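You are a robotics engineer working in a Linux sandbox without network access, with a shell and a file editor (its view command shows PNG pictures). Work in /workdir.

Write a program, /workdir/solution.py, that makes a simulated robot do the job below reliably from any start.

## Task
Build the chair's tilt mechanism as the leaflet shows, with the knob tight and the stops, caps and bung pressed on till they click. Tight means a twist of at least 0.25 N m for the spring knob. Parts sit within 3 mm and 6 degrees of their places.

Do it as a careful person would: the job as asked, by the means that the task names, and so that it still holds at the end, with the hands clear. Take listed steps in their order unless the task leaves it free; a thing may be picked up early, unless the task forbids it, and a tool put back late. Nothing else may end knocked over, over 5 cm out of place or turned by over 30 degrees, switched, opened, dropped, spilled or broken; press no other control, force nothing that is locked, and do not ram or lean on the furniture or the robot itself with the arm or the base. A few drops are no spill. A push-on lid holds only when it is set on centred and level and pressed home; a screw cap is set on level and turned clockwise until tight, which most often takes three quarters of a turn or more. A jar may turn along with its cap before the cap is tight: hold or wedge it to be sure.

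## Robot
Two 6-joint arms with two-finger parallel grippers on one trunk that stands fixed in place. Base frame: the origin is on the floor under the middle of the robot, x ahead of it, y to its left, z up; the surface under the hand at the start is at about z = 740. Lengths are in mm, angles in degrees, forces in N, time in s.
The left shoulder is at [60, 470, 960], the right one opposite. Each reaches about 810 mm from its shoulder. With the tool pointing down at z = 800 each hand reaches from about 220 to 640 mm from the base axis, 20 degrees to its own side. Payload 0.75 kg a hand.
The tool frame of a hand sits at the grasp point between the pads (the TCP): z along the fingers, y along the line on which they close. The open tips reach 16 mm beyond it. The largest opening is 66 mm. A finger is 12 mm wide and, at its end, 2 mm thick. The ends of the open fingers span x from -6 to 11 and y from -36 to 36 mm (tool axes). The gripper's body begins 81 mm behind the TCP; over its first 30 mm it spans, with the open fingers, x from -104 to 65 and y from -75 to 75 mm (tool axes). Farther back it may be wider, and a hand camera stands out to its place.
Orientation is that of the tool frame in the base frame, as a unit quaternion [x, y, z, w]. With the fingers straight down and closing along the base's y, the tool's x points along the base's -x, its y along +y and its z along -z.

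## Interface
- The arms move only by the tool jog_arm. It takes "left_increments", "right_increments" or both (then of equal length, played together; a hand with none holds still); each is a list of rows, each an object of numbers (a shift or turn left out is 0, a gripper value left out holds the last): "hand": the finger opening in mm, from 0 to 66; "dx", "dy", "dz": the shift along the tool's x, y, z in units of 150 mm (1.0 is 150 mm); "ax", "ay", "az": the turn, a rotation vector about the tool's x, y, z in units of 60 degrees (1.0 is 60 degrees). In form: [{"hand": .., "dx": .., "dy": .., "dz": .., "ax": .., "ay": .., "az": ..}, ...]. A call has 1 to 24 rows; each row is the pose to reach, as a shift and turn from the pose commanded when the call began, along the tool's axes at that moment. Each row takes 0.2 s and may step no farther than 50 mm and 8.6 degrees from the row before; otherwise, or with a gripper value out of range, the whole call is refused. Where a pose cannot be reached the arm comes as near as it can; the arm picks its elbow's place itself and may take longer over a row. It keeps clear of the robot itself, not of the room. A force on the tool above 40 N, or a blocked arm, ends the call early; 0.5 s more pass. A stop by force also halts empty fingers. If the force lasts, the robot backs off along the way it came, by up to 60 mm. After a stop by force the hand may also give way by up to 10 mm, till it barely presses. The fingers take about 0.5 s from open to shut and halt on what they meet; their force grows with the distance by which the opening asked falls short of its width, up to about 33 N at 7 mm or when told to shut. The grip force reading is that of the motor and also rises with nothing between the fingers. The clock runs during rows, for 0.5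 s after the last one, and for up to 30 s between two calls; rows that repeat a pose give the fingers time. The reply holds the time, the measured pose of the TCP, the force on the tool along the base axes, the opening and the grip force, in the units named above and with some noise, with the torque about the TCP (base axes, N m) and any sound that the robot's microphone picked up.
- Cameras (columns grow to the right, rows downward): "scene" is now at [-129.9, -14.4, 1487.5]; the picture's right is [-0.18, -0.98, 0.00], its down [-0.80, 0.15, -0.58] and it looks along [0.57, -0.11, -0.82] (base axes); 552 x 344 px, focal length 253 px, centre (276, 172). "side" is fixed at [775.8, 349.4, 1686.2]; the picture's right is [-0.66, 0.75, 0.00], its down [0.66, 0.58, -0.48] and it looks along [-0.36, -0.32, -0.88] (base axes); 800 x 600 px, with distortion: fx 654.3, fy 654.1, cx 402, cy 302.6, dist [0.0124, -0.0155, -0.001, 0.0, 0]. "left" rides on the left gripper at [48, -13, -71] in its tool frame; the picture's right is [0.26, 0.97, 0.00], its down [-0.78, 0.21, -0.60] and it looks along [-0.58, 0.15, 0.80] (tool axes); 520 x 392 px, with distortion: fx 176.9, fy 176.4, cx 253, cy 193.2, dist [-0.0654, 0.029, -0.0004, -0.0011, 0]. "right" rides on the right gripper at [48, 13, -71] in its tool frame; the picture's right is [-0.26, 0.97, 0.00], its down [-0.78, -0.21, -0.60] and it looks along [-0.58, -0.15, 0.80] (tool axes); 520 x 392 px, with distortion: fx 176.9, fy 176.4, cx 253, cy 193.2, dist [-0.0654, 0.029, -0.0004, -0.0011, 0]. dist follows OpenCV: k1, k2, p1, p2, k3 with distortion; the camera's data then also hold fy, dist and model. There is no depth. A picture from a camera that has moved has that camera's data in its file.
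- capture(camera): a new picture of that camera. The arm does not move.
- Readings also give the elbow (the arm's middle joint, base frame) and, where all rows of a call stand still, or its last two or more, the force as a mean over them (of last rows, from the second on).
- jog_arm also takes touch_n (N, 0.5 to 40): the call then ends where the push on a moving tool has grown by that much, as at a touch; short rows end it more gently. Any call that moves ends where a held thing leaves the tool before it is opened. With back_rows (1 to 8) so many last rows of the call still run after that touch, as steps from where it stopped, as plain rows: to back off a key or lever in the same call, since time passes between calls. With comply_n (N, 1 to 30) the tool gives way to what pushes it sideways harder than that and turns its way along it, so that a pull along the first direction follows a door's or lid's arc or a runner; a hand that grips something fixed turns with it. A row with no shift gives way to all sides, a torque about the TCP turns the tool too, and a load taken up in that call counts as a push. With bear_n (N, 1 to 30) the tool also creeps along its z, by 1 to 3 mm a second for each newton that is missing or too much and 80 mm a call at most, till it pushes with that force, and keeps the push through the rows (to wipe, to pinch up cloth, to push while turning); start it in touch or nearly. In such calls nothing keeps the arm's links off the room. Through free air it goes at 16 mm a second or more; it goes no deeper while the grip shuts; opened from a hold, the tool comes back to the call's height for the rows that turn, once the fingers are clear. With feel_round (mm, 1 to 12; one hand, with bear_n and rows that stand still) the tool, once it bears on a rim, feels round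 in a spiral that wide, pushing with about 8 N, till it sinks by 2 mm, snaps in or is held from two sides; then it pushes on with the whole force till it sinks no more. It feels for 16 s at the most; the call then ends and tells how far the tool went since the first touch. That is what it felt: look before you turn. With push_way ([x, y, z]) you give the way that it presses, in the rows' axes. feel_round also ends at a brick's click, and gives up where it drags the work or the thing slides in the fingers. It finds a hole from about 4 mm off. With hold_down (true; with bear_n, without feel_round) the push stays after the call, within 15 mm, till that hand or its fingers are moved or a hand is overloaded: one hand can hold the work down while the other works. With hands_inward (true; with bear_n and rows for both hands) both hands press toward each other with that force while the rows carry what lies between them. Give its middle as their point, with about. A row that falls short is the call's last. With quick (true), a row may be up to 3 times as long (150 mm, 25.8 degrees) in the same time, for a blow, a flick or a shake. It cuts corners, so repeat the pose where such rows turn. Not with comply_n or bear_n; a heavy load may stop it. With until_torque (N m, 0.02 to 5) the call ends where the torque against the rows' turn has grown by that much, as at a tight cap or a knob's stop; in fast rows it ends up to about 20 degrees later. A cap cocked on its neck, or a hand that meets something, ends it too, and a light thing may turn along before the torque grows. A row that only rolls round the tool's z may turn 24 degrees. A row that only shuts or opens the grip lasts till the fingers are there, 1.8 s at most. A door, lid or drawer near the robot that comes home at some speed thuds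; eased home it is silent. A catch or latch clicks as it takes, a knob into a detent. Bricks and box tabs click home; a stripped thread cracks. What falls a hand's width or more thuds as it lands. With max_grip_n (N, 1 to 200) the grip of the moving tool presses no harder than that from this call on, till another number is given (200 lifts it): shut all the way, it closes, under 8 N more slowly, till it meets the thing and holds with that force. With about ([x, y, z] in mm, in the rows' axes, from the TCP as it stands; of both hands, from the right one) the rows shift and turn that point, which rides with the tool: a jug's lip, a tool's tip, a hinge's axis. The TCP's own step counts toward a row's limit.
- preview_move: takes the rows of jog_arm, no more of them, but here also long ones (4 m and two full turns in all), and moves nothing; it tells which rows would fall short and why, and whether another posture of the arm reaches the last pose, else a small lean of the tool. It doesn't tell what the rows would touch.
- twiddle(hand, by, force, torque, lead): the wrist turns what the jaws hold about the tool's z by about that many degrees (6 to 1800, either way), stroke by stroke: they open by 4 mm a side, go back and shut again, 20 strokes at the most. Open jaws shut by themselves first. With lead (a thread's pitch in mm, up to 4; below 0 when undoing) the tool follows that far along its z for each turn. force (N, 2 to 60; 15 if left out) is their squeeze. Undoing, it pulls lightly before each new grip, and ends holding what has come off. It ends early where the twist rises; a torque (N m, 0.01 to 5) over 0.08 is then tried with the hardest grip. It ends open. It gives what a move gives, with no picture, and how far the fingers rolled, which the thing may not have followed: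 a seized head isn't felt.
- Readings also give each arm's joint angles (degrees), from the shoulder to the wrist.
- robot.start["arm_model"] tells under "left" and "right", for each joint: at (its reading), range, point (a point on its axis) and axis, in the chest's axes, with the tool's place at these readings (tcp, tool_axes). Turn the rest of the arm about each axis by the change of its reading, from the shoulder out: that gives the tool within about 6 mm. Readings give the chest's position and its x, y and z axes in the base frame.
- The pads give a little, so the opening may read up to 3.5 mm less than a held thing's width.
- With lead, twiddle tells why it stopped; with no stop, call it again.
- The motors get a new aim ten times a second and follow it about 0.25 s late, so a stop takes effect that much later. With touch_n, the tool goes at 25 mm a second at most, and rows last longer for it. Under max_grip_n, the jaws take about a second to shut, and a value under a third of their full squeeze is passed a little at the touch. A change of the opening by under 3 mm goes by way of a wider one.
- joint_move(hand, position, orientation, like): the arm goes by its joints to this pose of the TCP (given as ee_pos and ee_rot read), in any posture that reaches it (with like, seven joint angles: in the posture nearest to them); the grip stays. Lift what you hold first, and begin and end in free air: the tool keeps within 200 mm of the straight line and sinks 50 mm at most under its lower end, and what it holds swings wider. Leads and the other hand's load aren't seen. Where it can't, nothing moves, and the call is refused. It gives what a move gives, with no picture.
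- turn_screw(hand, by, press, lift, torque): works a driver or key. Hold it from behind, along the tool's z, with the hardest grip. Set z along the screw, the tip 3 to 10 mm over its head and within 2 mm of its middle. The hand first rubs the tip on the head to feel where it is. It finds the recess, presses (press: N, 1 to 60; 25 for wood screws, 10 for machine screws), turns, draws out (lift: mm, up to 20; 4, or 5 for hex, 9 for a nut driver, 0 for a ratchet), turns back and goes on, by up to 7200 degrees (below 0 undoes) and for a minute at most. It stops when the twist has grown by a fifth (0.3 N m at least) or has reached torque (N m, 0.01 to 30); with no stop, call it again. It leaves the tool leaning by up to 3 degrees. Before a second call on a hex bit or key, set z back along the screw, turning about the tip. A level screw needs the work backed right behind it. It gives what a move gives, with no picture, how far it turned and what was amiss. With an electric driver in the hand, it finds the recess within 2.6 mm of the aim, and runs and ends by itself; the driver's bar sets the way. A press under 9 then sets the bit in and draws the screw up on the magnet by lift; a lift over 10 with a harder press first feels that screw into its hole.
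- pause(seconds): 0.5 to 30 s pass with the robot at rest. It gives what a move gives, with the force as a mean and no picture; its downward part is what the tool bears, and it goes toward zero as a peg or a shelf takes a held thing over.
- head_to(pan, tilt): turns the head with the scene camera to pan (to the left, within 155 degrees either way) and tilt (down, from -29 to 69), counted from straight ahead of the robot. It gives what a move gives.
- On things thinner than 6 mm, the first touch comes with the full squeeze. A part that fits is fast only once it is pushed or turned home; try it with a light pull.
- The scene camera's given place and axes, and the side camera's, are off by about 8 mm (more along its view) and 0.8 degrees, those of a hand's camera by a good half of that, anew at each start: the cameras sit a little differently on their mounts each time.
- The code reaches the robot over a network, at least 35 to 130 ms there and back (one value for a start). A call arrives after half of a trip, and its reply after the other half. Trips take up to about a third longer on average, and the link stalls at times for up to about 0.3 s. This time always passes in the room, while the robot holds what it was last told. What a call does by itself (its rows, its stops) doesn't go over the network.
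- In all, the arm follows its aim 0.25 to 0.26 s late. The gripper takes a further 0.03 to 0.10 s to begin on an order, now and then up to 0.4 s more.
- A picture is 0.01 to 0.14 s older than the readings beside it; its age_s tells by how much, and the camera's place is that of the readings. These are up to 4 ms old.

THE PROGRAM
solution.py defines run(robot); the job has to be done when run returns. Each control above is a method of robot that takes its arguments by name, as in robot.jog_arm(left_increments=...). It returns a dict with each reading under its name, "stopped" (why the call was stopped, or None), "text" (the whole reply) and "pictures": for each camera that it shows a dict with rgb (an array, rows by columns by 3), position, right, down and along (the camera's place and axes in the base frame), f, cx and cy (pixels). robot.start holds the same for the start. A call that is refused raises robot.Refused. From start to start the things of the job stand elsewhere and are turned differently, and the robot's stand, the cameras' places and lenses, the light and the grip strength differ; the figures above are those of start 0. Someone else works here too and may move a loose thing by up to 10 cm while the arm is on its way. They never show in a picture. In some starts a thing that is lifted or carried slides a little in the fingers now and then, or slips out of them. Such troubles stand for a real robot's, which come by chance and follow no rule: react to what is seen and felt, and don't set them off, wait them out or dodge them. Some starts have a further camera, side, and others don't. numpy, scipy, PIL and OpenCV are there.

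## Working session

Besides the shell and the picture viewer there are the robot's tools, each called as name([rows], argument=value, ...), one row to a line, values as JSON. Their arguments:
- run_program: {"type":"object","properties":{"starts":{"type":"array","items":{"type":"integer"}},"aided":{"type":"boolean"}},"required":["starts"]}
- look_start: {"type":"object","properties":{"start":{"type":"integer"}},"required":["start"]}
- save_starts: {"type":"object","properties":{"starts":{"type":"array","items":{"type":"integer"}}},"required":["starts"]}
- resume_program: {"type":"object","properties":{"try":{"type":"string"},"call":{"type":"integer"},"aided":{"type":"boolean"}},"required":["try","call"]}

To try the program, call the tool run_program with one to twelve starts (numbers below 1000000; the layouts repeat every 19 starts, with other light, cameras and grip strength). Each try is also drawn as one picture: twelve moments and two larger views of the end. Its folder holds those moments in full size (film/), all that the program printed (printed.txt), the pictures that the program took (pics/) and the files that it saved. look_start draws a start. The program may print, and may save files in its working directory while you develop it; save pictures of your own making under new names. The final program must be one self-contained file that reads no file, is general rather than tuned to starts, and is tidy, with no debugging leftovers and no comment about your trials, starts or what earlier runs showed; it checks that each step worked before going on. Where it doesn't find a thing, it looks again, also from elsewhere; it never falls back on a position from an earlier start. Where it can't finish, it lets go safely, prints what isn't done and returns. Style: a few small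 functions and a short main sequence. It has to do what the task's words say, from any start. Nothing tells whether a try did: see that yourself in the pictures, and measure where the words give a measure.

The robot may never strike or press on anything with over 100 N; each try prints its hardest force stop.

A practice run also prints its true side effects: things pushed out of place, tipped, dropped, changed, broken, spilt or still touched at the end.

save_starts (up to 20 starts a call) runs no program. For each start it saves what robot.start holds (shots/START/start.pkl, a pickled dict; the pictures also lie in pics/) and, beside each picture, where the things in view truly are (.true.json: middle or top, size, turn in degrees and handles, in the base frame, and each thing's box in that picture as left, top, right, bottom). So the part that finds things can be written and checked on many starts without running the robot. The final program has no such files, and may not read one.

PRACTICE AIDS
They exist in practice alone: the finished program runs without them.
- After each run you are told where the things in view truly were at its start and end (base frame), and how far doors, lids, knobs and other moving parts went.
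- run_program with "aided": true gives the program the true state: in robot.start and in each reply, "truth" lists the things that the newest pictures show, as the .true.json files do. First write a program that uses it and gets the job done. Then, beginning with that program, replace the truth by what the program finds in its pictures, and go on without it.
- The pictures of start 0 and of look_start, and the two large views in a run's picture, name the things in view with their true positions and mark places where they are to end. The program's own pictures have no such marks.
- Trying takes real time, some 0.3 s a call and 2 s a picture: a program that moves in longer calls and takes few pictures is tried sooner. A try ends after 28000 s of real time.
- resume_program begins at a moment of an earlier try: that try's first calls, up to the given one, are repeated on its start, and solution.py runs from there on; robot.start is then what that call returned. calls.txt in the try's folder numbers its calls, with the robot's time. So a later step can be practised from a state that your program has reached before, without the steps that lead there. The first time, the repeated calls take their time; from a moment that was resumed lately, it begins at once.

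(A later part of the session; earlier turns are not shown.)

```bash
cd /workdir; wc -l src/*; cat src/job.py
```

```text
    22 src/aid.py
   310 src/arm.py
    58 src/dbg.py
   147 src/edge.py
   230 src/find.py
   221 src/geo.py
   245 src/hands.old
   383 src/hands.py
     6 src/head.txt
   548 src/job.py
   162 src/parts.py
    63 src/plan.old
   108 src/plan.py
   136 src/survey.py
    42 src/y1.py
    43 src/y2.py
  2724 total
from hands import *

PLATE_SIDES = grid((-75, 75), np.linspace(-110, 110, 9), [6])


def stand_under(name, place):
    """The room that the stand of a part takes, as a body."""
    low, high, up = corners(name).min(0), corners(name).max(0), np.argmax(place[2, :3])
    low[2] += 0.12 * high[2] * (high[2] > 100)
    low[up], high[up] = TRAY - HOMES[name], 0
    return [box(*zip(low, high), "wood")], place


def survey(bench):
    """Finds the plate, the trays and the parts."""
    bench.plate, views = calibrate(bench.robot, bench.arms)
    bench.table = Table(views)
    bench.loose, bench.stands = [], [peg for tray in bench.table.trays for peg in tray.pegs]
    for arm in bench.arms:
        arm.wall = 680 + arm.side * bench.table.middle
    for name in ("rocker", "lever", "pin", "seat", "washer", "bush", "pin cap", "lever cap", "knob", "spring", "bung", "stop"):
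        count = sum(name == step[0] for step in STEPS)
        ways = (homes if name in HOMES else rests)(name, bench.table.trays)
        places = detect(name, views, ways, bench.table, bench.things(), count + 2, 0.22 if name in HOMES else 0.4)[:count]
        bench.loose += [Part(name, place, name in HOMES) for place in places] + [Part(name, None) for _ in range(count - len(places))]
        bench.stands += [stand_under(name, place) for place in places if name in HOMES]
    bench.site = choose_site(bench)
    say('edge', bench.table.edge, 'site', bench.site[:2, 3], 'trays', [t.place[:2, 3] for t in bench.table.trays])


def close_ups(bench, part, spot):
    """Two pictures of the spot where the part may be, from close by and from two sides; none if it is out of reach."""
    def poses(arm, turned, pitch, height):
        T = pose(spot, tool_axes(arm.outward(spot) + 180 + turned, pitch)) @ pose(-height / np.cos(np.radians(pitch)) * Z)
        return [T @ pose(aside * Y) for aside in np.linspace(-55, 55, 7)]

    def effort(arm, turned, pitch, height):
        strains = sum(strain(arm, T) for T in poses(arm, turned, pitch, height)[::3])
        return strains + abs(turned) / 20 + abs(pitch + 20) / 10 + height / 15 + arm.distance(spot) / 100

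    def hindrance(arm, *how):
        way = poses(arm, *how)
        sights = [np.linspace((T @ arm.mount)[:3, 3], spot, 20)[:-3] for T in way[::6]]
        hidden = sum(min(clearance(sight, body) for body in bodies) < 4 for sight in sights)
        return 3 * max(crowding(T, 66, bodies) for T in way) + 5 * hidden

    bodies, heights = bench.obstacles(part), (125, 160) if long(part.name) else (75, 115)
    options = [(arm, *rest) for arm in bench.nearest(spot) for rest in grid((0, -45, 45), (-20, -30, -40, -5, 10), heights)]
    best = cheapest(options, effort, hindrance)
    if best is None:
        return []
    arm, (first, second) = best[0], poses(*best)[::6]
    clear_hands(bench, arm)
    arm.travel(first, 66)
    views = [arm.look()]
    arm.move(second)
    say('close', arm.hand, best[1:])
    return views + [arm.look()]


def inspect(bench, part, spot):
    """Looks whether the part is at the spot, and how it lies. Returns the pictures."""
    name, views = part.name, close_ups(bench, part, spot)
    ways = all_rests(name, bench.table.trays)
    score, place = identify(name, spot[:2], views, ways, bench.table, bench.scenery(part), 54 if long(name) else 15)
    say('inspect', name, spot, round(score, 2), place is not None and (to_vector(place), part.kind.bore and bore_seen(name, place, views)))
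    if place is not None: noted(min(bench.arms, key=lambda a: np.abs(a.q - views[1].q).max()), views[1], [(name, place)]) #dbg
    twins = [apply(T, middle(name)) for solids, T in bench.things(part) if solids is MODELS[name]]
    if score > 0.46 and all(np.linalg.norm(twin - apply(place, middle(name))) > 10 for twin in twins):
        if part.kind.bore and bore_seen(name, place, views) < 0:
            place = place @ pose(2 * middle(name), turn(X, 180))
        part.place, part.sure = place, True
        verify(bench, part)
    return views


def look_round(bench, spot):
    """Pictures from above of the spot, or of the whole table if there is none."""
    views = []
    for arm in bench.arms if spot is None else bench.nearest(spot)[:1]:
        clear_hands(bench, arm)
        views += sweep(arm) + tour(arm, bench.plate[:3, 3]) if spot is None else tour(arm, spot)
    if spot is None:
        bench.table = Table(views)
    return views


def locate(bench, part):
    """Makes sure of the part's pose; if it has gone, searches round about and then everywhere."""
    spot = None if part.place is None else part.middle()
    for stage in range(2 * (spot is None), 3):
        if part.sure:
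            return
        views = inspect(bench, part, spot) if stage == 0 else look_round(bench, spot if stage == 1 else None)
        if part.sure or not views:
            continue
        ways = all_rests(part.name, bench.table.trays)
        for guess in detect(part.name, views, ways, bench.table, bench.things(part), 4 + stage, 0.35)[:stage + 1]:
            if not part.sure:
                inspect(bench, part, apply(guess, middle(part.name)))
    if not part.sure:
        part.place = None
        raise Trouble("the %s is not to be found" % part.name)


def free_places(bench, part, attitude, arms):
    """A few level places for the part that are clear of everything, the handiest for these arms first; the last arm counts most."""
    table, points, found = bench.table, apply(attitude, skin(part.name)), []
    far = min(tray.place[0, 3] for tray in table.trays) + 120
    spots = grid(np.arange(max(table.edge + 45, 290), far, 15), table.middle + np.arange(-540, 541, 15), [0])
    spots = spots[np.linalg.norm((spots - part.middle())[:, :2], axis=1) > 45]
    costs = sum(np.maximum(np.abs(arm.distance(spots) - 440) - 50, 0) ** 2 / softness for arm, softness in zip(arms[::-1], (30, 90)))
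    costs = costs + 0.15 * np.linalg.norm((spots - part.middle())[:, :2], axis=1) + np.maximum(table.edge + 110 - spots[:, 0], 0)
    bodies = bench.zone * (not long(part.name)) + bench.stands + bench.things(part)
    for spot in spots[np.argsort(costs)]:
        beyond = np.array([tray.outside(points + spot) for tray in table.trays])
        on_tray = beyond.max(1).min() < -15
        place = pose(spot + (TRAY if on_tray else TABLE) * Z)
        if (on_tray or beyond.min() > 25) and all(np.linalg.norm(place - other) > 50 for other in found):
            if all(clearance(apply(place, points), body, 28) >= 28 for body in bodies):
                found.append(place)
        if len(found) == 3:
            break
    return [place @ attitude for place in found]


def fitting_arms(bench, part, goal):
    """The arms that may fit the part, the likelier one first; a level part goes in from its own side."""
    return bench.nearest(apply(goal, 500 * Z))[:1] if part.kind.support else bench.nearest(goal[:3, 3])


def best_fitting(bench, part, place, goal):
    """The best plan for fitting the part as it lies at this place, or None."""
    if not part.kind.support and place[2, 2] < 0.99:
        return None
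    plans = [plan_fitting(arm, Part(part.name, place), goal, bench.obstacles(part)) for arm in fitting_arms(bench, part, goal)]
    say('plans', part.name, [plan and (plan.arm.hand, round(plan.cost, 1)) for plan in plans])
    return min(filter(None, plans), key=lambda plan: plan.cost, default=None)


def lay_out(bench, part, goal):
    """Moves the part to a free place, turned as far toward the way in which it is fitted as one grip allows."""
    name, arms, plans = part.name, bench.nearest(part.middle()), []
    fitter = fitting_arms(bench, part, goal)[0]
    attitudes = [] if part.kind.support else [resting(name, 0, -90)]
    attitudes += [resting(name, tilt, yaw * fitter.side) for tilt in part.kind.tilts if tilt % 180 for yaw in (-75, 75, 0, 180)]
    for rank, attitude in enumerate(attitudes):
        for arm in arms:
            for rest in free_places(bench, part, attitude, (arm, fitter)):
                if any(plan.cost < 20 + 10 * rank for plan in plans):
                    break
                plan = plan_laying(arm, part, rest, bench.obstacles(part))
                say('   laying', rank, arm.hand, rest[:3, 3], plan and round(plan.cost, 1))
                if plan:
                    later = best_fitting(bench, part, rest, goal)
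                    plan.cost += 10 * rank + (min(later.cost, 25) if later else 25)
                    plans.append(plan)
    if not plans:
        part.sure = False
        raise Trouble("the %s cannot be taken" % name)
    plan = min(plans, key=lambda plan: plan.cost)
    clear_hands(bench, plan.arm)
    take(bench, part, plan).set_down(plan.goal)


def put_aside(hold):
    """Sets the held part down on a free place, tilted as it is; if it is long or there is none, where it came from."""
    bench, arm, part, options = hold.bench, hold.arm, hold.part, [(25, hold.part.place)]
    part.place = hold.place()
    for yaw in () if long(part.name) else (0, 40, -40, 80, -80):
        R = turn(Z, yaw) @ part.place[:3, :3]
        attitude = pose((*(R @ -middle(part.name))[:2], -(corners(part.name) @ R[2]).min()), R)
        for place in free_places(bench, part, attitude, (arm,)):
            for higher in (0, 4, 8, 16):
                T = pose(higher * Z) @ place @ inv(hold.held)
                cost = strain(arm, T) + strain(arm, pose(40 * Z) @ T) + crowding(T, hold.width + 10, bench.obstacles(part))
                options.append((cost + higher + abs(yaw) / 40, pose(higher * Z) @ place))
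    hold.set_down(min(options, key=lambda option: option[0])[1])


def seek_plate(bench):
    """Finds the plate wherever it has got to, first with the head and then from close by."""
    for arm in bench.arms:
        clear_hands(bench, arm)
    guess = find_plate(bench.robot)
    arm = bench.nearest(guess[:3, 3])[0]
    found = [(view, plate_in(view, guess, 56)[0]) for view in tour(arm, guess[:3, 3] + 20 * Z)]
    if not found:
        raise Trouble("the plate is out of sight")
    half = stud_side(found) if len(bench.fitted) < 4 else flat(0, 0, 180 * (guess[:, 0] @ bench.plate[:, 0] < 0))
    view, T = max(found, key=lambda f: plate_in(f[0], f[0].place @ f[1] @ half, 0)[1])
    bench.plate = view.place @ T @ half
    say('seek', to_vector(bench.plate))
    bench.relock(arm, view)


def recover(bench):
    """After a mishap, puts a carried part aside or notes where it fell, and looks anew for what may have moved."""
    hands = [(hand_model(arm.gap), arm.true()) for arm in bench.arms]
    touched = [part for part in bench.loose if part.place is not None
               and min(clearance(apply(part.place, skin(part.name)), hand) for hand in hands) < 6]
    for hold in [arm.busy for arm in bench.arms if isinstance(arm.busy, Hold) and arm.busy.part in bench.loose]:
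        hold.arm.jog([hold.arm.aim] * 3)
        say('recover', hold.part.name, hold.arm.gap, hold.place()[:3, 3])
        if hold.gripping():
            hold.withdraw()
            put_aside(hold)
        else:
            hold.part.place = pose((TRAY - hold.place()[2, 3]) * Z) @ hold.place()
            hold.let_go()
    if bench.lost:
        seek_plate(bench)
    for part in touched:
        part.sure = False
        locate(bench, part)


def corridors(plate):
    """The room that the hands need beside the plate for the pin and the lever."""
    return [([box(xs, np.add(y, (-25, 25)), (-20, 80), "")], plate) for xs, y in (((-130, 205), -10), ((-245, 130), -62))]


def choose_site(bench):
    """Where the plate is best worked on: well on the table, within reach, and with room for the rods."""
    rods = np.vstack([grid(np.arange(60, 206, 5), (-28, -10, 8), [22]), grid(np.arange(-245, -60, 5), (-80, -62, -44), [25])])
    knob = next(part for part in bench.loose if part.name == "knob")
    turner = None if knob.place is None else bench.nearest(knob.middle())[0]

    def cost(site):
        stud = apply(site, STUD)
        gaps = [clearance(apply(site, PLATE_SIDES), body) for body in bench.table.bodies]
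        gaps.append(min([25] + [clearance(apply(site, rods), stand) for stand in bench.stands]))
        far = min(max(arm.distance(stud) - 535, 0) / 7 + 8 * (arm is not turner) for arm in bench.arms)
        return (far + max(max(bench.table.edge + 140, 360) - site[0, 3], 0) / 12
                + abs(site[1, 3] + 30) / 60 + np.sum(10 * np.exp(-np.array(gaps) / 6)))

    spots = grid(np.arange(max(bench.table.edge + 100, 345), 450, 10), np.arange(-130, 80, 10))
    return min((flat(x, y, -90, TABLE) for x, y in spots), key=cost)


def clear_way(bench, spots, turning):
    """Moves loose parts out of the plate's way over these spots, and out of the room that the work needs."""
    outline = grid((-80, 80), (-115, 115), (-20, 8))
    ways = [np.vstack([apply(a, outline), apply(b, outline)]) for a, b in zip(spots, spots[1:])]
    bench.zone = [([Block(points, "")], np.eye(4)) for points in ways] + corridors(spots[-1]) * (len(bench.fitted) < 10)
    bench.zone += [([box((-95, 95), (-125, 125), (-20, 80), "")], spots[-1])] + [([Rod(152, -20, 8, "", PIVOT * Y)], T) for T in turning]

    def in_the_way(part):
        return part.place is not None and any(clearance(apply(part.place, skin(part.name)), body) < 3 for body in bench.zone)

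    for part in bench.loose:
        if part.name not in HOMES and in_the_way(part):
            locate(bench, part)
            if in_the_way(part):
                lay_out(bench, part, bench.site @ dict(STEPS)[part.name])


def drag(bench, shift):
    """Slides the plate by one of its cheeks or by the stud."""
    def tool(x, y, z, heading, pitch):
        return bench.plate @ pose((x, y, z), tool_axes(heading, pitch)) @ pose((-3.3, 0, -11))

    def effort(arm, *how):
        return sum(strain(arm, pose(at) @ tool(*how)) for at in (0 * Z, 80 * Z, shift, shift + 80 * Z)) + abs(how[4]) / 10 + how[2] / 5

    grips = np.vstack([grid((-38.2, 38.2), [PIVOT[1]], (13, 22), (-90, 90), range(-40, 41, 10)),
                       grid([0], [STUD[1]], [60], range(0, 360, 30), range(-40, 1, 10))])
    options = [(arm, *how) for arm in bench.arms for how in grips]
    best = cheapest(options, effort, lambda arm, *how: crowding(tool(*how), (15, 36), bench.obstacles()))
    if best is None:
        raise Trouble("the plate is out of reach")
    (arm, *how), before = best, bench.plate
    say('drag', arm.hand, how, shift, round(effort(arm, *how), 1))
    clear_hands(bench, arm)
    arm.travel(pose(80 * Z) @ tool(*how), 50)
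    bench.relock(arm, arm.look())
    if np.linalg.norm(gap_between(before, bench.plate)) < 20:
        arm.move(pose(45 * Z) @ tool(*how), 36, 2)
        arm.move(tool(*how), within=1.5, step=10)
        arm.grip(0)
        held, end = inv(arm.true()) @ bench.plate, pose(shift + 2 * Z) @ arm.true()
        for _ in range(2):
            arm.move(end, step=10, trust=0.5)
        arm.relax()
        bench.plate = arm.true() @ held
        arm.grip(36)
        arm.retreat(80 * Z)
        bench.relock(arm, arm.look())


def spin(bench, by):
    """Turns the plate with the open fingers as a spanner between its cheeks."""
    def tool(heading, turned=0, z=0):
        T = flat(*apply(bench.plate, PIVOT)[:2], heading_of(bench.plate[:, 0]) + turned, TABLE + 23 + z)
        return T @ pose(R=tool_axes(heading - 54 * np.sign(by), 0)) @ pose(-3.3 * X)

    arm, before = bench.nearest(apply(bench.plate, PIVOT))[0], bench.plate
    by -= 360 * arm.side * (by * arm.side > 140)
    by += 12 * np.sign(by)
    heading = 90 if by * arm.side < 0 else 270
    say('spin', arm.hand, round(by), heading)
    clear_hands(bench, arm)
    arm.travel(tool(heading, 0, 100), 36)
    bench.relock(arm, arm.look())
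    if np.linalg.norm(gap_between(before, bench.plate)) < 20:
        arm.move(tool(heading, 0, 45), 12, 1.5)
        if not arm.move(tool(heading), within=3, step=10):
            arm.retreat(100 * Z)
            raise Trouble("the fingers did not get between the cheeks")
        arm.grip(66)
        by = np.clip(by, arm.q[5] - 165, arm.q[5] + 165)
        for turned in np.linspace(0, by, int(abs(by) / 45) + 2)[1:]:
            arm.move(tool(heading, turned, -1.5), trust=0, step=10)
        by -= 14 * np.sign(by)
        arm.move(tool(heading, by), trust=0)
        arm.grip(12)
        arm.retreat(100 * Z)
        bench.plate = bench.plate @ pose(PIVOT) @ flat(0, 0, by) @ pose(-PIVOT)
        bench.relock(arm, arm.look())


def place_plate(bench):
    """Slides the plate to its site and, while the rocker is not in, turns its stud away from the robot."""
    built = len(bench.fitted) > 3
    spots = np.array([bench.site[:3, 3] + more * Y for more in sorted(range(-120, 121, 10), key=abs)])
    room = np.min([tray.outside(spots) for tray in bench.table.trays], axis=0).clip(max=170)
    for _ in range(8):
        twist, pivot = wrapped(-90 - heading_of(bench.plate[:, 0])) * (not built), apply(bench.plate, PIVOT * Y)
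        askew = apply(bench.site @ pose(PIVOT) @ flat(0, 0, -twist) @ pose(-PIVOT), PLATE_SIDES)
        far = abs(twist) > (30 if min(tray.outside(askew).min() for tray in bench.table.trays) > 6 else 7)
        shift = ((spots[room.argmax()] if far else apply(bench.site, PIVOT * Y)) - pivot) * (1, 1, 0)
        shift *= np.linalg.norm(shift) > (45 if built else 20 if far else 12)
        there = pose(shift) @ bench.plate
        turned = there @ pose(PIVOT) @ flat(0, 0, twist) @ pose(-PIVOT)
        say('plate at', bench.plate[:2, 3], round(twist))
        if not shift.any() and abs(twist) < 7:
            return
        clear_way(bench, [bench.plate, there, turned, bench.site], [there] * int(far))
        if shift.any():
            drag(bench, shift)
        else:
            spin(bench, twist)
    raise Trouble("the plate does not come to its site")


def make_ready(bench, part, seat):
    """A plan for fitting the part, which is first laid out more handily if need be."""
    for last in (False, False, True, True):
        locate(bench, part)
        plan = best_fitting(bench, part, part.place, bench.plate @ seat)
        if plan and (last or plan.cost < 20):
            return plan
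        lay_out(bench, part, bench.plate @ seat)
    raise Trouble("the %s cannot be brought to its place" % part.name)


def steady(bench, part, plan):
    """Has the other hand hold the plate down, hold the last part home, or keep away, as this part needs."""
    arm, other, support = plan.arm, bench.other(plan.arm), part.kind.support
    if support is None:
        return clear_hands(bench, arm)
    if arm.busy:
        arm.busy.let_go()
    if support == "brace" and not isinstance(other.busy, Brace):
        clear_hands(bench, other)
        near = (inv(bench.plate) @ plan.goal)[1, 3] < -30
        spots = [(-62 * other.side, y, 4) for y in ((-35, -88) if near else (18, 25, 40))]
        Brace(bench, other, spots, [(hand_model(50), plan.goal @ plan.grasp), (MODELS[part.name], plan.goal)])
    if support == "back":
        last = bench.fitted[-1].hold
        if other.busy is not last:
            clear_hands(bench, other)
            last.resume()
        last.urge(0.5, 3, last.offset()[:2])


def push_home(hold):
    """Puts the part in and presses it home; a rod is taken anew half way."""
    kind = hold.kind
    hold.enter(kind.entry, kind.aim)
    if kind.stage:
        hold.slide(kind.stage[0])
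        hold.shift_grip(kind.stage[1] * Z)
        hold.sight()
    hold.slide(-10 if kind.stage else -3)


def make_click(hold):
    """Presses the part, which has been let go, till it has clicked and stays on."""
    back = hold.bench.other(hold.arm).busy
    for _ in range(3):
        hold.press()
        if isinstance(back, Hold):
            back.drive(-3, 3)
            back.arm.relax()
        seated = hold.sits()
        say('   sounds', hold.bench.sounds)
        if hold.clicked() or not seated:
            break
    return seated


def start_thread(hold):
    """Sets the knob on the stud and turns it till the thread holds it against a light pull."""
    arm, entry = hold.arm, hold.kind.entry
    for aside in ((0, 0), (2, 0), (-1, 2), (-1, -2)):
        hold.line_up(entry + 4, aside)
        hold.drive(entry - 5, hold.kind.force, 0)
        arm.roll(290, 20)
        hold.note('rolled')
        before = hold.offset()[2]
        arm.push(4 * Z, arm.q)
        hold.note('pulled')
        pulled = hold.offset()[2]
        arm.relax()
        if pulled < min(before + 1.6, entry + 3):
            return
        arm.roll(-290, 20)
        arm.retreat(10 * Z)
        hold.sight()
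    raise Trouble("the knob's thread does not take")


def tighten(hold):
    """Turns the knob stroke by stroke till it has twice withstood more twist than is asked for; tells whether it did."""
    bench, arm, knob, stops = hold.bench, hold.arm, hold.bench.fitted[-1], 0
    if not arm.busy:
        clear_hands(bench, arm)
        arm.travel(hold.tool(50), 64)
    for _ in range(16):
        arm.grip(64)
        arm.roll(-150 - arm.q[5], 22)
        bench.relock(arm, arm.look())
        arm.land(pose(apply(bench.plate @ knob.place, 31 * Z), frame(-bench.plate[:3, 2], arm.true()[:3, 0])), -Z)
        arm.grip(0)
        before = arm.q[5]
        free = arm.roll(295, 12.4, until_torque=0.4)
        knob.place[2, 3] = max(knob.place[2, 3] - (arm.q[5] - before) / 360 * PITCH, hold.seat[2, 3])
        say('stroke', round(arm.q[5] - before), free, arm.gap, round(knob.place[2, 3], 1), arm.reply[arm.hand + '_ft_torque'][2])
        stops = 0 if free else stops + 1
        tight = stops > 1 and arm.q[5] - before < 60 and knob.place[2, 3] < hold.seat[2, 3] + THREAD / 2
        if tight or not hold.gripping():
            break
    hold.let_go()
    return tight


def fit_part(bench):
    """Brings the leaflet's next part to its seat; the hand still holds it."""
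    name, seat = STEPS[len(bench.fitted)]
    if len(bench.fitted) < 11 and KINDS[name].support != "back":
        place_plate(bench)
    clear_way(bench, [bench.plate], [])
    side = apply(bench.plate @ seat, 300 * Z)
    part = min((p for p in bench.loose if p.name == name), key=lambda p: np.inf if p.place is None else np.linalg.norm(p.middle() - side))
    plan = make_ready(bench, part, seat)
    seat = inv(bench.plate) @ plan.goal
    if name == "knob":
        seat = seat @ flat(0, 0, plan.arm.posture(plan.goal @ plan.grasp)[5] + 140)
    steady(bench, part, plan)
    hold = take(bench, part, plan)
    hold.offer(seat)
    (start_thread if name == "knob" else push_home)(hold)
    bench.loose.remove(part)
    bench.fitted.append(Part(name, seat @ pose(THREAD * (name == "knob") * Z), hold=hold))


def secure(bench):
    """Tightens or clicks the part just fitted and sees that it stays, unless the next step needs it held."""
    hold, following = bench.fitted[-1].hold, STEPS[len(bench.fitted):]
    if following and KINDS[following[0][0]].support == "back":
        return
    if hold.part.name == "knob":
        if not tighten(hold) and (hold.sits() or not strayed(bench)):
            raise Trouble("the knob does not get tight")
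        return
    if hold.arm.busy:
        hold.let_go()
    if (not hold.sits() or (hold.kind.clicks and not make_click(hold))) and strayed(bench):
        return
    if hold.kind.clicks and not hold.clicked():
        bench.doubts.append("the %s was not heard to click" % hold.part.name)


def strayed(bench):
    """The last part is not seen in its seat: tells whether it lies anywhere else, so that it has to be fitted anew."""
    fitted = bench.fitted.pop()
    part = Part(fitted.name, bench.plate @ fitted.place)
    say('NOT SEATED')
    try:
        locate(bench, part)
    except Trouble:
        bench.doubts.append("the %s does not show well in its seat, nor anywhere else" % part.name)
    away = part.sure and np.linalg.norm(part.middle() - apply(bench.plate @ fitted.place, middle(part.name))) > 8
    if away:
        bench.loose.append(part)
    else:
        bench.fitted.append(fitted)
    return away


def attempt(action, bench, tries=4):
    """Carries out an action, and again if it goes wrong."""
    for failed in range(tries):
        try:
            say('=====', len(bench.fitted) - (action is secure) - (action is survey), action.__name__, '#%d' % bench.robot.n)
            if failed:
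                recover(bench)
            return action(bench)
        except bench.mishaps as trouble:
            print("Trouble:", trouble)
            say('TROUBLE', trouble, '#%d' % bench.robot.n)
            if failed + 1 == tries:
                raise Trouble(trouble)
        finally: #dbg
            checkpoint(bench.robot, dict(bench=bench, action=action.__name__))


def leave(bench):
    """Puts down whatever is carried and takes both hands away."""
    for action in (recover, lambda bench: clear_hands(bench, bench.arms[0]), lambda bench: clear_hands(bench, bench.arms[1])):
        try:
            action(bench)
        except bench.mishaps as trouble:
            print("Trouble on leaving:", trouble)


def build(bench):
    """Takes the leaflet's steps in turn; a part that does not stay in its seat is fitted anew."""
    if bench.site is None: #dbg
        attempt(survey, bench) #dbg
    for _ in range(len(STEPS) + 4):
        if len(bench.fitted) < len(STEPS):
            attempt(fit_part, bench)
            attempt(secure, bench)
            verify(bench, bench.fitted[-1])


def run(robot):
    bench = Bench(robot)
    try:
        attempt(survey, bench)
        build(bench)
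    except Trouble as trouble:
        bench.doubts.append(str(trouble))
    leave(bench)
    undone = bench.doubts + ["the %s is not fitted" % name for name, _ in STEPS[len(bench.fitted):]]
    print("Not done: " + "; ".join(undone) if undone else "The mechanism is built.")
```

```bash
cd /workdir; python build.py aid y2; echo built
```

```text
built
```

run_program(starts=[156], aided=true)

```text
start 156: the program ran to its end; ended at 1852 s after 1138 calls; force stops 0; side effects: none; picture: runs/050_start156/film.png
truly, at the start (base frame, mm): cheek plate middle [362.0, -168.0, 786.0], turned 84.0 degrees; socket rocker middle [517.0, 269.0, 785.0], turned -3.0 degrees; pivot bush middle [346.0, 258.0, 776.0], turned 86.0 degrees; pivot bush middle [345.0, -313.0, 776.0], turned 90.0 degrees; pivot pin middle [270.0, -383.0, 776.0], turned -26.0 degrees; paddle lever middle [272.0, 284.0, 776.0], turned -55.0 degrees; spring seat middle [420.0, -310.0, 766.0], turned -90.0 degrees; tension spring middle [538.0, -204.0, 762.0], turned -95.0 degrees; thrust washer middle [420.0, -452.0, 764.0], turned -90.0 degrees; tilt stop middle [436.0, 120.0, 746.0], turned -118.0 degrees; tilt stop middle [479.0, 425.0, 749.0], turned 105.0 degrees; tilt stop middle [466.0, 28.0, 746.0], turned -127.0 degrees; pin cap middle [351.0, 341.0, 776.0], turned 5.0 degrees; lever cap middle [345.0, -399.0, 776.0], turned 64.0 degrees; spring knob middle [523.0, -465.0, 768.0], turned -132.0 degrees; socket bung middle [531.0, -285.0, 764.0], turned 122.0 degrees
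truly, at the end (base frame, mm): cheek plate middle [371.0, -77.0, 786.0], turned -94.0 degrees; socket rocker middle [379.0, -77.0, 781.0], turned -93.0 degrees; pivot bush middle [364.0, -33.0, 770.0], turned 140.0 degrees; pivot bush middle [358.0, -119.0, 770.0], turned -114.0 degrees; pivot pin middle [361.0, -78.0, 769.0], turned 47.0 degrees; paddle lever middle [314.0, -17.0, 769.0], turned -91.0 degrees; spring seat middle [417.0, -80.0, 770.0], turned 71.0 degrees; tension spring middle [416.0, -81.0, 792.0], turned -107.0 degrees; thrust washer middle [417.0, -79.0, 816.0], turned 101.0 degrees; tilt stop middle [298.0, -90.0, 750.0], turned 106.0 degrees; tilt stop middle [460.0, -95.0, 750.0], turned -91.0 degrees; tilt stop middle [301.0, -52.0, 750.0], turned 64.0 degrees; pin cap middle [366.0, -13.0, 769.0], turned -3.0 degrees; lever cap middle [307.0, -113.0, 771.0], turned -131.0 degrees; spring knob middle [417.0, -80.0, 835.0], turned -89.0 degrees; socket bung middle [310.0, -74.0, 807.0], turned 147.0 degrees
Trouble: the lever does not go in
fitted 15 []
```

```bash
cd /workdir; python build.py final; cmp solution.py sol_049.py && echo same; cat show.py; cat src/hands.py
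```

```text
same
import sys;sys.path.insert(0,'/workdir/src');sys.path.append('/workdir/dev')
from dbg import *
from sheet import sheet
from loadlog import loadlog
run=sys.argv[1];st,log,*base=loadlog(run);log=[('',)]*(base[0] if base else 0)+log;notes=pickle.load(open(f'/workdir/runs/{run}/notes.pkl','rb'))
N={}
for n in notes: N[n[0]]=n
idx=[i for i,l in enumerate(log) if l[0]=='capture']
if len(sys.argv)<3 or '-' in sys.argv[2]:
    a,b=map(int,sys.argv[2].split('-')) if len(sys.argv)>2 else (0,9999)
    print(' '.join('%d%s'%(i+1,log[i][1]['camera'][0]+('*' if i in N else '')) for i in idx if a<=i+1<=b));sys.exit()
sel=[int(a)-1 for a in sys.argv[2].split(',')];z=float(sys.argv[3]) if len(sys.argv)>3 else 2
crop=[int(int(a)*z) for a in (sys.argv[4] if len(sys.argv)>4 else '0,260,60,460').split(',')]
ims=[]
for i in sel:
    v=View(list(log[i][2]['pictures'].values())[0]);im=cv2.resize((255*(v.rgb/255)**.7).astype(np.uint8),None,fx=z,fy=z,interpolation=cv2.INTER_CUBIC)
    if i in N:
        _,h,mount,gap,B=N[i];B=[(MODELS[n] if isinstance(n,str) else n,T) for n,T in B];F=[(FINGERS[s],inv(mount)@pose(Y*s*gap/2)) for s in(-1,1)]
        for k,b in enumerate(B):
            P=outline(v,b,F+B[:k]+B[k+1:],2)[0]
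            for p in v.pixels(apply(b[1],P)): cv2.circle(im,tuple(np.round(((p+.5)*z-.5)*16).astype(int)),11,[(0,255,0),(255,0,255),(0,255,255)][min(k,2)],-1,cv2.LINE_AA,4)
    ims.append(im[crop[0]:crop[1],crop[2]:crop[3]])
sheet(ims,max(1,min(len(ims),1700//ims[0].shape[1])),labels=[s+1 for s in sel])
from plan import *

SLIDES = np.array([to_pose(v) for v in grid(np.arange(-9, 9.1, 1.5), [0], np.arange(-9, 9.1, 1.5), [0], np.arange(-20, 21, 4), [0])])


class Bench:
    """The arms, and what is known of the things on the table. Fitted parts have their places in the plate's frame."""

    def __init__(self, robot):
        self.robot, self.sounds = robot, []
        self.arms = [Arm(robot, hand, self.sounds) for hand in ("left", "right")]
        self.plate = self.table = self.site = None
        self.lost, self.mishaps = False, (Trouble, robot.Refused, ValueError)
        self.loose, self.fitted, self.stands, self.zone, self.doubts = [], [], [], [], []

    def work(self):
        return [(MODELS["plate"], self.plate)] + [(MODELS[p.name], self.plate @ p.place) for p in self.fitted]

    def things(self, but=None):
        return self.work() + [(MODELS[p.name], p.place) for p in self.loose if p is not but and p.place is not None]

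    def scenery(self, but=None):
        return self.table.bodies + self.things(but)

    def obstacles(self, but=None):
        stands = [s for s in self.stands if but is None or but.place is None or clearance(but.middle()[None], s) > 12]
        return [GROUND] + stands + self.scenery(but)

    def other(self, arm):
        return self.arms[arm is self.arms[0]]

    def nearest(self, point):
        """The arms, the one nearer to the point first."""
        return sorted(self.arms, key=lambda arm: arm.distance(point))

    def relock(self, arm, view, held=()):
        """Finds the plate anew in a picture, near where it was or else farther off."""
        other, C, found = self.other(arm), inv(view.place), []
        fixed = view.seen([*held, (hand_model(other.gap), other.true())])
        level = flat(*self.plate[:2, 3], heading_of(self.plate[:, 0]), TABLE)

        def others(T):
            return fixed + [(MODELS[p.name], T @ p.place) for p in self.fitted]

        for doubt, step, twist in ((6, 3, 3), (32, 4, 20), (110, 6, 28)):
            steps = np.arange(-doubt, doubt + 0.1, step)
            moves = C @ level @ np.array([flat(*g) for g in grid(steps, steps, np.linspace(-twist, twist, 5 if twist < 5 else 15))])
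            T = moves[np.argmax(scan(view, (MODELS["plate"], C @ level), others(C @ level), moves, step, 2 * step))]
            x, _, ((good, count),) = fit([(view, MODELS["plate"], lambda x: T @ to_pose(x), lambda x: others(T @ to_pose(x)))],
                                         (6, 6, 1.5, 0.6, 0.6, 3), (12, 8, 5, 3, 2, 2)[doubt < 10:])
            found.append((3 * good - count - 60 * (doubt > 10), good / (count + 10), view.place @ T @ to_pose(x)))
            say('   plate', to_vector(inv(level) @ found[-1][2]), good, count)
            if found[-1][1] > 0.66:
                break
        _, share, plate = max(found, key=lambda f: f[0])
        self.lost = share < 0.4
        if self.lost:
            raise Trouble("the plate is not to be seen")
        self.plate = plate


def noted(arm, view, items): #dbg
    C = inv(view.place) #dbg
    arm.robot.notes.append((arm.robot.n - 1, arm.hand, arm.mount, view.gap, [(n, C @ T) for n, T in items])) #dbg


class Brace:
    """Shut fingers that hold the plate down."""

    def __init__(self, bench, arm, spots, keep_off):
        def tool(up, spot, heading, pitch):
            return pose(apply(bench.plate, spot) + up * Z, tool_axes(heading, pitch)) @ pose((-3.3, 0, -16))

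        def effort(*how):
            return strain(arm, tool(0, *how)) + strain(arm, tool(70, *how)) + abs(how[2]) / 10

        bodies, self.arm = bench.obstacles() + keep_off, arm
        options = [(spot, *way) for spot in spots for way in grid(range(0, 360, 30), range(-30, 45, 15))]
        how = cheapest(options, effort, lambda *how: crowding(tool(5, *how), 10, bodies))
        if how is None:
            raise Trouble("the plate cannot be held down")
        say('brace', arm.hand, how)
        arm.travel(tool(70, *how), 0)
        bench.relock(arm, arm.look())
        arm.busy = self
        arm.move(tool(10, *how), within=2.5)
        arm.move(tool(-1.5, *how), trust=0, step=4)
        arm.push(-16 * Z, arm.q, (3.3, 0, 16), steps=5)

    def let_go(self):
        self.arm.relax()
        self.arm.busy = None
        self.arm.retreat(50 * Z)


class Hold:
    """A part in a hand, and the seat on the plate that it is brought to."""

    def __init__(self, bench, arm, part):
        self.bench, self.arm, self.part, self.kind = bench, arm, part, part.kind
        self.spot, self.lead, self.seat, self.outside = part.kind.spot, 0 * Z, None, None

    def close(self, place):
        """Shuts the fingers on the part, which they draw to their middle."""
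        held = inv(self.arm.true()) @ place
        spot = apply(held, self.spot) * (1, 0, 1)
        self.held = self.taken = pose(spot, frame(held[:3, 2] * (1, 0, 1), held[:3, 0])) @ pose(-self.spot)
        self.arm.grip(0)
        self.arm.jog([self.arm.aim] * 2)
        self.width, self.arm.busy = self.arm.gap, self

    def gripping(self):
        return 0.5 * self.kind.width < self.arm.gap < self.width + 5

    def levered(self):
        """Whether a part that is held beside its axis has caught on something and prises the fingers apart."""
        return self.spot[:2].any() and self.arm.gap > self.width + 0.5

    def clicked(self):
        return self.kind.clicks and self.bench.sounds[-1:] == ["snap"]

    def let_go(self):
        self.arm.relax()
        self.arm.grip(min(max(self.width, self.kind.width) + 12, 66))
        self.arm.busy = None
        self.arm.retreat(-45 * self.arm.true()[:3, 2])

    def place(self):
        return self.arm.true() @ self.held

    def goal(self):
        return self.bench.plate @ self.seat

    def offset(self):
        """How far the part's leading point is from where it belongs, along the axes of the seat."""
        return apply(inv(self.goal()) @ self.place(), self.lead) - self.lead

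    def tool(self, out, aside=(0, 0)):
        """The tool pose that has the part so far out of its seat."""
        return self.goal() @ pose((*aside, out)) @ inv(self.held)

    def sight(self):
        """Looks again at the plate and at the part in the fingers."""
        arm, bench, name = self.arm, self.bench, self.part.name
        view, tool = arm.look(), arm.true()
        if not self.gripping():
            raise Trouble("the %s has slipped out" % name)
        bench.relock(arm, view, [(MODELS[name], self.place())])
        about, work = pose(apply(tool @ self.taken, self.spot), tool[:3, :3]), bench.work()
        place, share = adjust(name, tool @ self.taken, [view], work, (1.2, 0.5, 1.2, 0.5, 1.0, 0.5), about)
        say('   held', *adjust.last, likeness(name, place, [view], work))
        if share < 0.45 and in_view(name, place, view, work) and likeness(name, place, [view], work)[0] < 0.3:
            moves = about @ SLIDES @ inv(about)
            slid = moves[np.argmax(likeness(name, tool @ self.taken, [view], work, moves))] @ tool @ self.taken
            slid = adjust(name, slid, [view], work, (1.2, 0.5, 1.2, 0.5, 2.0, 0.5), about)[0]
            say('SLID?', to_vector(inv(about) @ slid @ inv(tool @ self.taken) @ about), likeness(name, slid, [view], work))
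            if in_view(name, slid, view, work) and likeness(name, slid, [view], work)[0] > 0.6:
                place, self.taken = slid, inv(tool) @ slid
        self.held = inv(tool) @ place
        verify(bench, self)
        noted(arm, view, [(name, place), ('plate', bench.plate)] + [(p.name, bench.plate @ p.place) for p in bench.fitted])

    def note(self, label): #dbg
        say('    ', label, self.offset(), [l[:60] for l in extra(self.arm.reply)], '#%d' % self.arm.robot.n) #dbg

    def offer(self, seat):
        """Brings the part before its seat, looking first from above and then from close by."""
        self.seat, out = seat, self.kind.entry + 12
        self.bench.sounds.clear()
        above = pose(max(848 - apply(self.goal() @ pose(out * Z), corners(self.part.name))[:, 2].min(), 0) * Z)
        self.arm.travel(above @ self.tool(out))
        self.sight()
        if above[2, 3] > 20 and not self.kind.support:
            self.arm.move(above @ self.tool(out), within=3)
        self.arm.move(self.tool(out))
        self.line_up(out - 6, (0, 0))
        self.sight()
        self.outside = self.place()[:3, 3] + 4 * self.goal()[:3, 2]

    def line_up(self, out, aside):
        first = [self.arm.reach(self.tool(out + 2, self.offset()[:2]))]
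        self.arm.land(self.tool(out, aside), -self.goal()[:3, 2], apply(self.held, self.lead), first)
        self.note('L')

    def urge(self, step, force, aside, sway=(0, 0)):
        """Aims a step farther in from where the part is, and adds a push along the way in."""
        axes = self.goal()[:3, :3]
        q = self.arm.reach(self.tool(self.offset()[2] - step, np.add(aside, sway)))
        self.arm.push(-force * axes[:, 2], q, apply(self.held, self.lead), axes @ (*sway, -step))
        self.note('u%d' % force)
        return self.offset()

    def drive(self, to, limit, least=2):
        """Pushes the part in to a depth; where it sticks, pushes harder and wiggles. Returns its track.

        Without a least force it only feels its way and yields to the sides; else it keeps its line.
        """
        track, force, step, stuck = [self.offset()], least, 2.5, 0
        line, give = track[0][:2], -0.4 if least else 0.5
        while track[-1][2] > to and force <= limit and not self.clicked() and not self.levered():
            last = track[-1]
            sway = 1.2 * (stuck > 2) * turn(Z, 120 * stuck)[:2, 0]
            at = self.urge(min(step, max(last[2] - to + 0.5, 1.5)), force, line + give * (last[:2] - line), sway)
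            if at[2] > 6:
                self.bench.sounds.clear()
            line = line + 0.3 * (at[:2] - line) * (force > 0 == least)
            if last[2] - at[2] > max(0.6 * step, 1.2):
                force, step, stuck = max(force - 2, least), min(1.5 * step + 1, 8 if least else 2.5), 0
            elif last[2] - at[2] > 0.6:
                force, step, stuck = max(force, 2), 1.5, 0
            else:
                force, step, stuck = force + (0.7 if 1 < stuck < 6 else 2), 1, stuck + 1
            track.append(at)
        return np.array(track)

    def enter(self, edge, centre=(0, 0)):
        """Tries the likeliest spots round the centre till the part is past a rim that it meets so far out."""
        steps, ends, drift = grid(*[np.arange(-6, 6.1, 0.3)] * 2), [], np.zeros(2)
        ray = unit(self.goal()[:3, 3] + edge * self.goal()[:3, 2] - (self.arm.true() @ self.arm.mount)[:3, 3]) @ self.goal()[:3, :2]
        doubt = (1.15 + np.linalg.norm(self.lead[:2]) / 100) ** 2 * np.eye(2) + 1.6 ** 2 * np.outer(ray, ray)
        spots, past = steps + centre, max(edge - 4.5 - np.linalg.norm(self.spot[:2]) / 22, 3.5)
        for _ in range(16):
            chance = np.exp(-0.5 * (steps @ np.linalg.inv(doubt) * steps).sum(1))
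            for end in ends:
                sunk = end[-1, 2] < max(e[-1, 2] for e in ends) - 0.8 and not self.spot[:2].any()
                near = np.exp(-np.linalg.norm(spots[:, None] - end[-1 if sunk else 0:, :2], axis=2).min(1) ** 4)
                chance *= 1 + (2 if sunk else -0.85) * near
            goal = spots[np.argmax(cv2.GaussianBlur(chance.reshape(41, 41), (0, 0), 2.5))]
            self.line_up(edge + 2.5, goal - drift)
            track = self.drive(past, 5 if self.spot[:2].any() else 6.5, 0)
            if self.levered():
                track = track[:1 + np.argmax(track[:, 2] < edge - 2)]
                track[:, 2] = np.maximum(track[:, 2], edge)
            if self.clicked() or (track[-1, 2] <= past and np.linalg.norm(track[-1, :2] - centre) < 6):
                self.lead = self.spot
                return
            ends.append(track[track[:, 2] < track[-1, 2] + 1])
            drift += 0.4 * np.clip(ends[-1][0, :2] - goal, -2, 2)
        raise Trouble("the %s does not go in" % self.part.name)

    def slide(self, to):
        """Pushes the part on to a depth; where it is held up well short of that, searches for the way past."""
        for _ in range(4):
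            track = self.drive(to, self.kind.force)
            caught = self.levered()
            self.arm.relax()
            self.sight()
            self.note('seen')
            if self.clicked() or (self.offset()[2] < max(to, 0) + 5 and not caught):
                return
            self.enter(track[-2:][0, 2] if caught else self.offset()[2], track[0, :2] / 2)
        raise Trouble("the %s does not go home" % self.part.name)

    def press(self):
        """Presses on the end of the part with the shut fingertips till it clicks."""
        tool, end, forces = self.tool(0), corners(self.part.name)[:, 2].max() * Z, (2, 5, 9, 13, 17, 21)
        tip = 3.3 - 5 * np.clip(3 * tool[:3, 0] @ self.goal()[:3, 2], -1, 1), 0, 16
        finger = Hold(self.bench, self.arm, self.part)
        finger.seat, finger.spot, finger.lead = self.seat, end, end
        finger.held = pose(tip) @ inv(pose(apply(self.goal(), end), tool[:3, :3])) @ self.goal()
        self.arm.move(finger.tool(12), 0)
        finger.line_up(5, (0, 0))
        before = self.clicked()
        for force in forces[:3] if before else forces:
            finger.urge(np.clip(finger.offset()[2], 1, 4), force, (0, 0))
            if (self.clicked() and not before) or finger.offset()[2] < -8:
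                break
        self.arm.relax()
        self.arm.move(finger.tool(12))
        self.arm.move(finger.tool(12) @ pose(-35 * Z), 50)

    def shift_grip(self, spot):
        """Lets the rod lie in its hole and takes it again farther back."""
        self.arm.relax()
        self.arm.grip(34)
        place = self.place()
        self.arm.move(pose(place[:3, :3] @ (spot - self.spot)) @ self.arm.true(), within=1.2, step=10)
        self.spot = self.lead = spot
        self.close(place)

    def resume(self):
        """Takes hold of the fitted part again."""
        self.arm.travel(self.tool(0) @ pose(-60 * Z), self.width + 14)
        self.bench.relock(self.arm, self.arm.look())
        self.arm.move(self.tool(0) @ pose(-12 * Z), within=2)
        self.arm.move(self.tool(0), within=1.5, step=5)
        self.close(self.goal())
        self.drive(-3, 4)

    def sits(self):
        """Looks whether the part that was let go is in its seat."""
        name, view = self.part.name, self.arm.look()
        self.bench.relock(self.arm, view)
        work = [body for body in self.bench.work() if not np.allclose(body[1], self.goal())]
        place = adjust(name, self.goal(), [view], work, (1.5, 1.5, 2, 0.5, 0.5, 0.5), self.goal())[0]
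        miss = (inv(self.goal()) @ place)[:3, 3]
        say('   seated', *adjust.last, likeness(name, place, [view], work))
        noted(self.arm, view, [(name, place), ('plate', self.bench.plate)] + [(p.name, self.bench.plate @ p.place) for p in self.bench.fitted[:-1]])
        return np.linalg.norm(miss[:2]) < 3 and miss[2] < 4 and likeness(name, place, [view], work)[0] > 0.15

    def withdraw(self):
        """Draws the part out of the work, if it is in it."""
        if self.outside is not None:
            self.arm.relax()
            self.arm.retreat(self.outside - self.place()[:3, 3])
        self.outside = None

    def set_down(self, place):
        """Lowers the part till it rests, and lets go."""
        T = place @ inv(self.held)
        self.arm.travel(pose(40 * Z) @ T)
        self.arm.move(pose(8 * Z) @ T, within=2.5, step=12)
        self.arm.move(pose(-2.5 * Z) @ T, trust=0, step=3)
        self.part.place = self.place()
        self.let_go()


def approach(bench, part, plan, opening):
    """Brings the open hand up to the part, and looks twice on the way to learn just how it lies."""
    def tool(aside, back):
        return part.place @ plan.grasp @ pose((0, aside, -back))

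    def effort(aside, wide):
        return strain(arm, tool(aside, 60)) + 5 * (aside == 0) + 3 * (wide < 66)

    def hindrance(aside, wide):
        return sum(crowding(tool(aside * k, 30 + 30 * k), wide, bench.obstacles()) for k in (1, 0.5))

    def look(reach):
        view, moves = arm.look(), shifts(reach, 1.5 + reach // 30)
        guess = moves[np.argmax(likeness(name, part.place, [view], bodies, moves, 2))] @ part.place
        score, place = judge(name, guess, [view], bodies, (4, 4, 1.5, sway, sway, 4), (6, 4, 3, 2))
        say('   look', apply(place, middle(name)) - part.middle(), round(score, 2))
        noted(arm, view, [(name, place)])
        if score < 0.4:
            raise Trouble("the %s is not where it was" % name)
        return view, place

    def advance(back):
        if not arm.move(tool(0, back), opening, 2):
            raise Trouble("the way to the %s is blocked" % name)

    arm, name, bodies, part.sure = plan.arm, part.name, bench.scenery(part), False
    sway = 1 if abs(part.place[2, 2]) > 0.99 or name in HOMES else 4
    aside, wide = cheapest([(aside, wide) for aside in (35, -35, 0) for wide in (66, opening)], effort, hindrance) or (0, opening)
    arm.travel(tool(aside, 60), wide)
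    expected, (first, part.place) = part.middle(), look(36 if long(name) else 18)
    if name in HOMES and np.linalg.norm(part.middle() - expected) > 9:
        for other in bench.loose:
            other.sure &= other.place is not None and other.middle()[1] * expected[1] < 0
    advance(30)
    part.place = adjust(name, part.place, [first, look(0)[0]], bodies, (4, 4, 3, sway, sway, 4))[0]
    say('   second', *adjust.last)
    verify(bench, part)
    advance(10)


def take(bench, part, plan):
    """Grips the part and lifts it."""
    arm, kind, opening = plan.arm, part.kind, min(part.kind.width + 12, 66)
    say('take', part.name, arm.hand, round(plan.cost, 1), part.middle(), to_vector(plan.grasp))
    approach(bench, part, plan, opening)
    hold, T = Hold(bench, arm, part), part.place @ plan.grasp
    for higher in (0, 2, 4):
        arm.move(pose(higher * Z) @ T, within=1.5, step=5)
        hold.close(part.place)
        say('   grasp', to_vector(inv(T) @ arm.true()), arm.gap)
        if arm.gap < kind.width + 2:
            break
        arm.grip(opening)
    if abs(arm.gap - kind.width) > 3.5:
        hold.let_go()
        raise Trouble("the %s was not gripped well" % part.name)
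    arm.retreat(35 * Z)
    return hold


def clear_hands(bench, arm):
    """Has both hands let go of the work, and sends the other one out of this one's way."""
    for each in bench.arms:
        if each.busy:
            each.busy.let_go()
    bench.other(arm).park()
```

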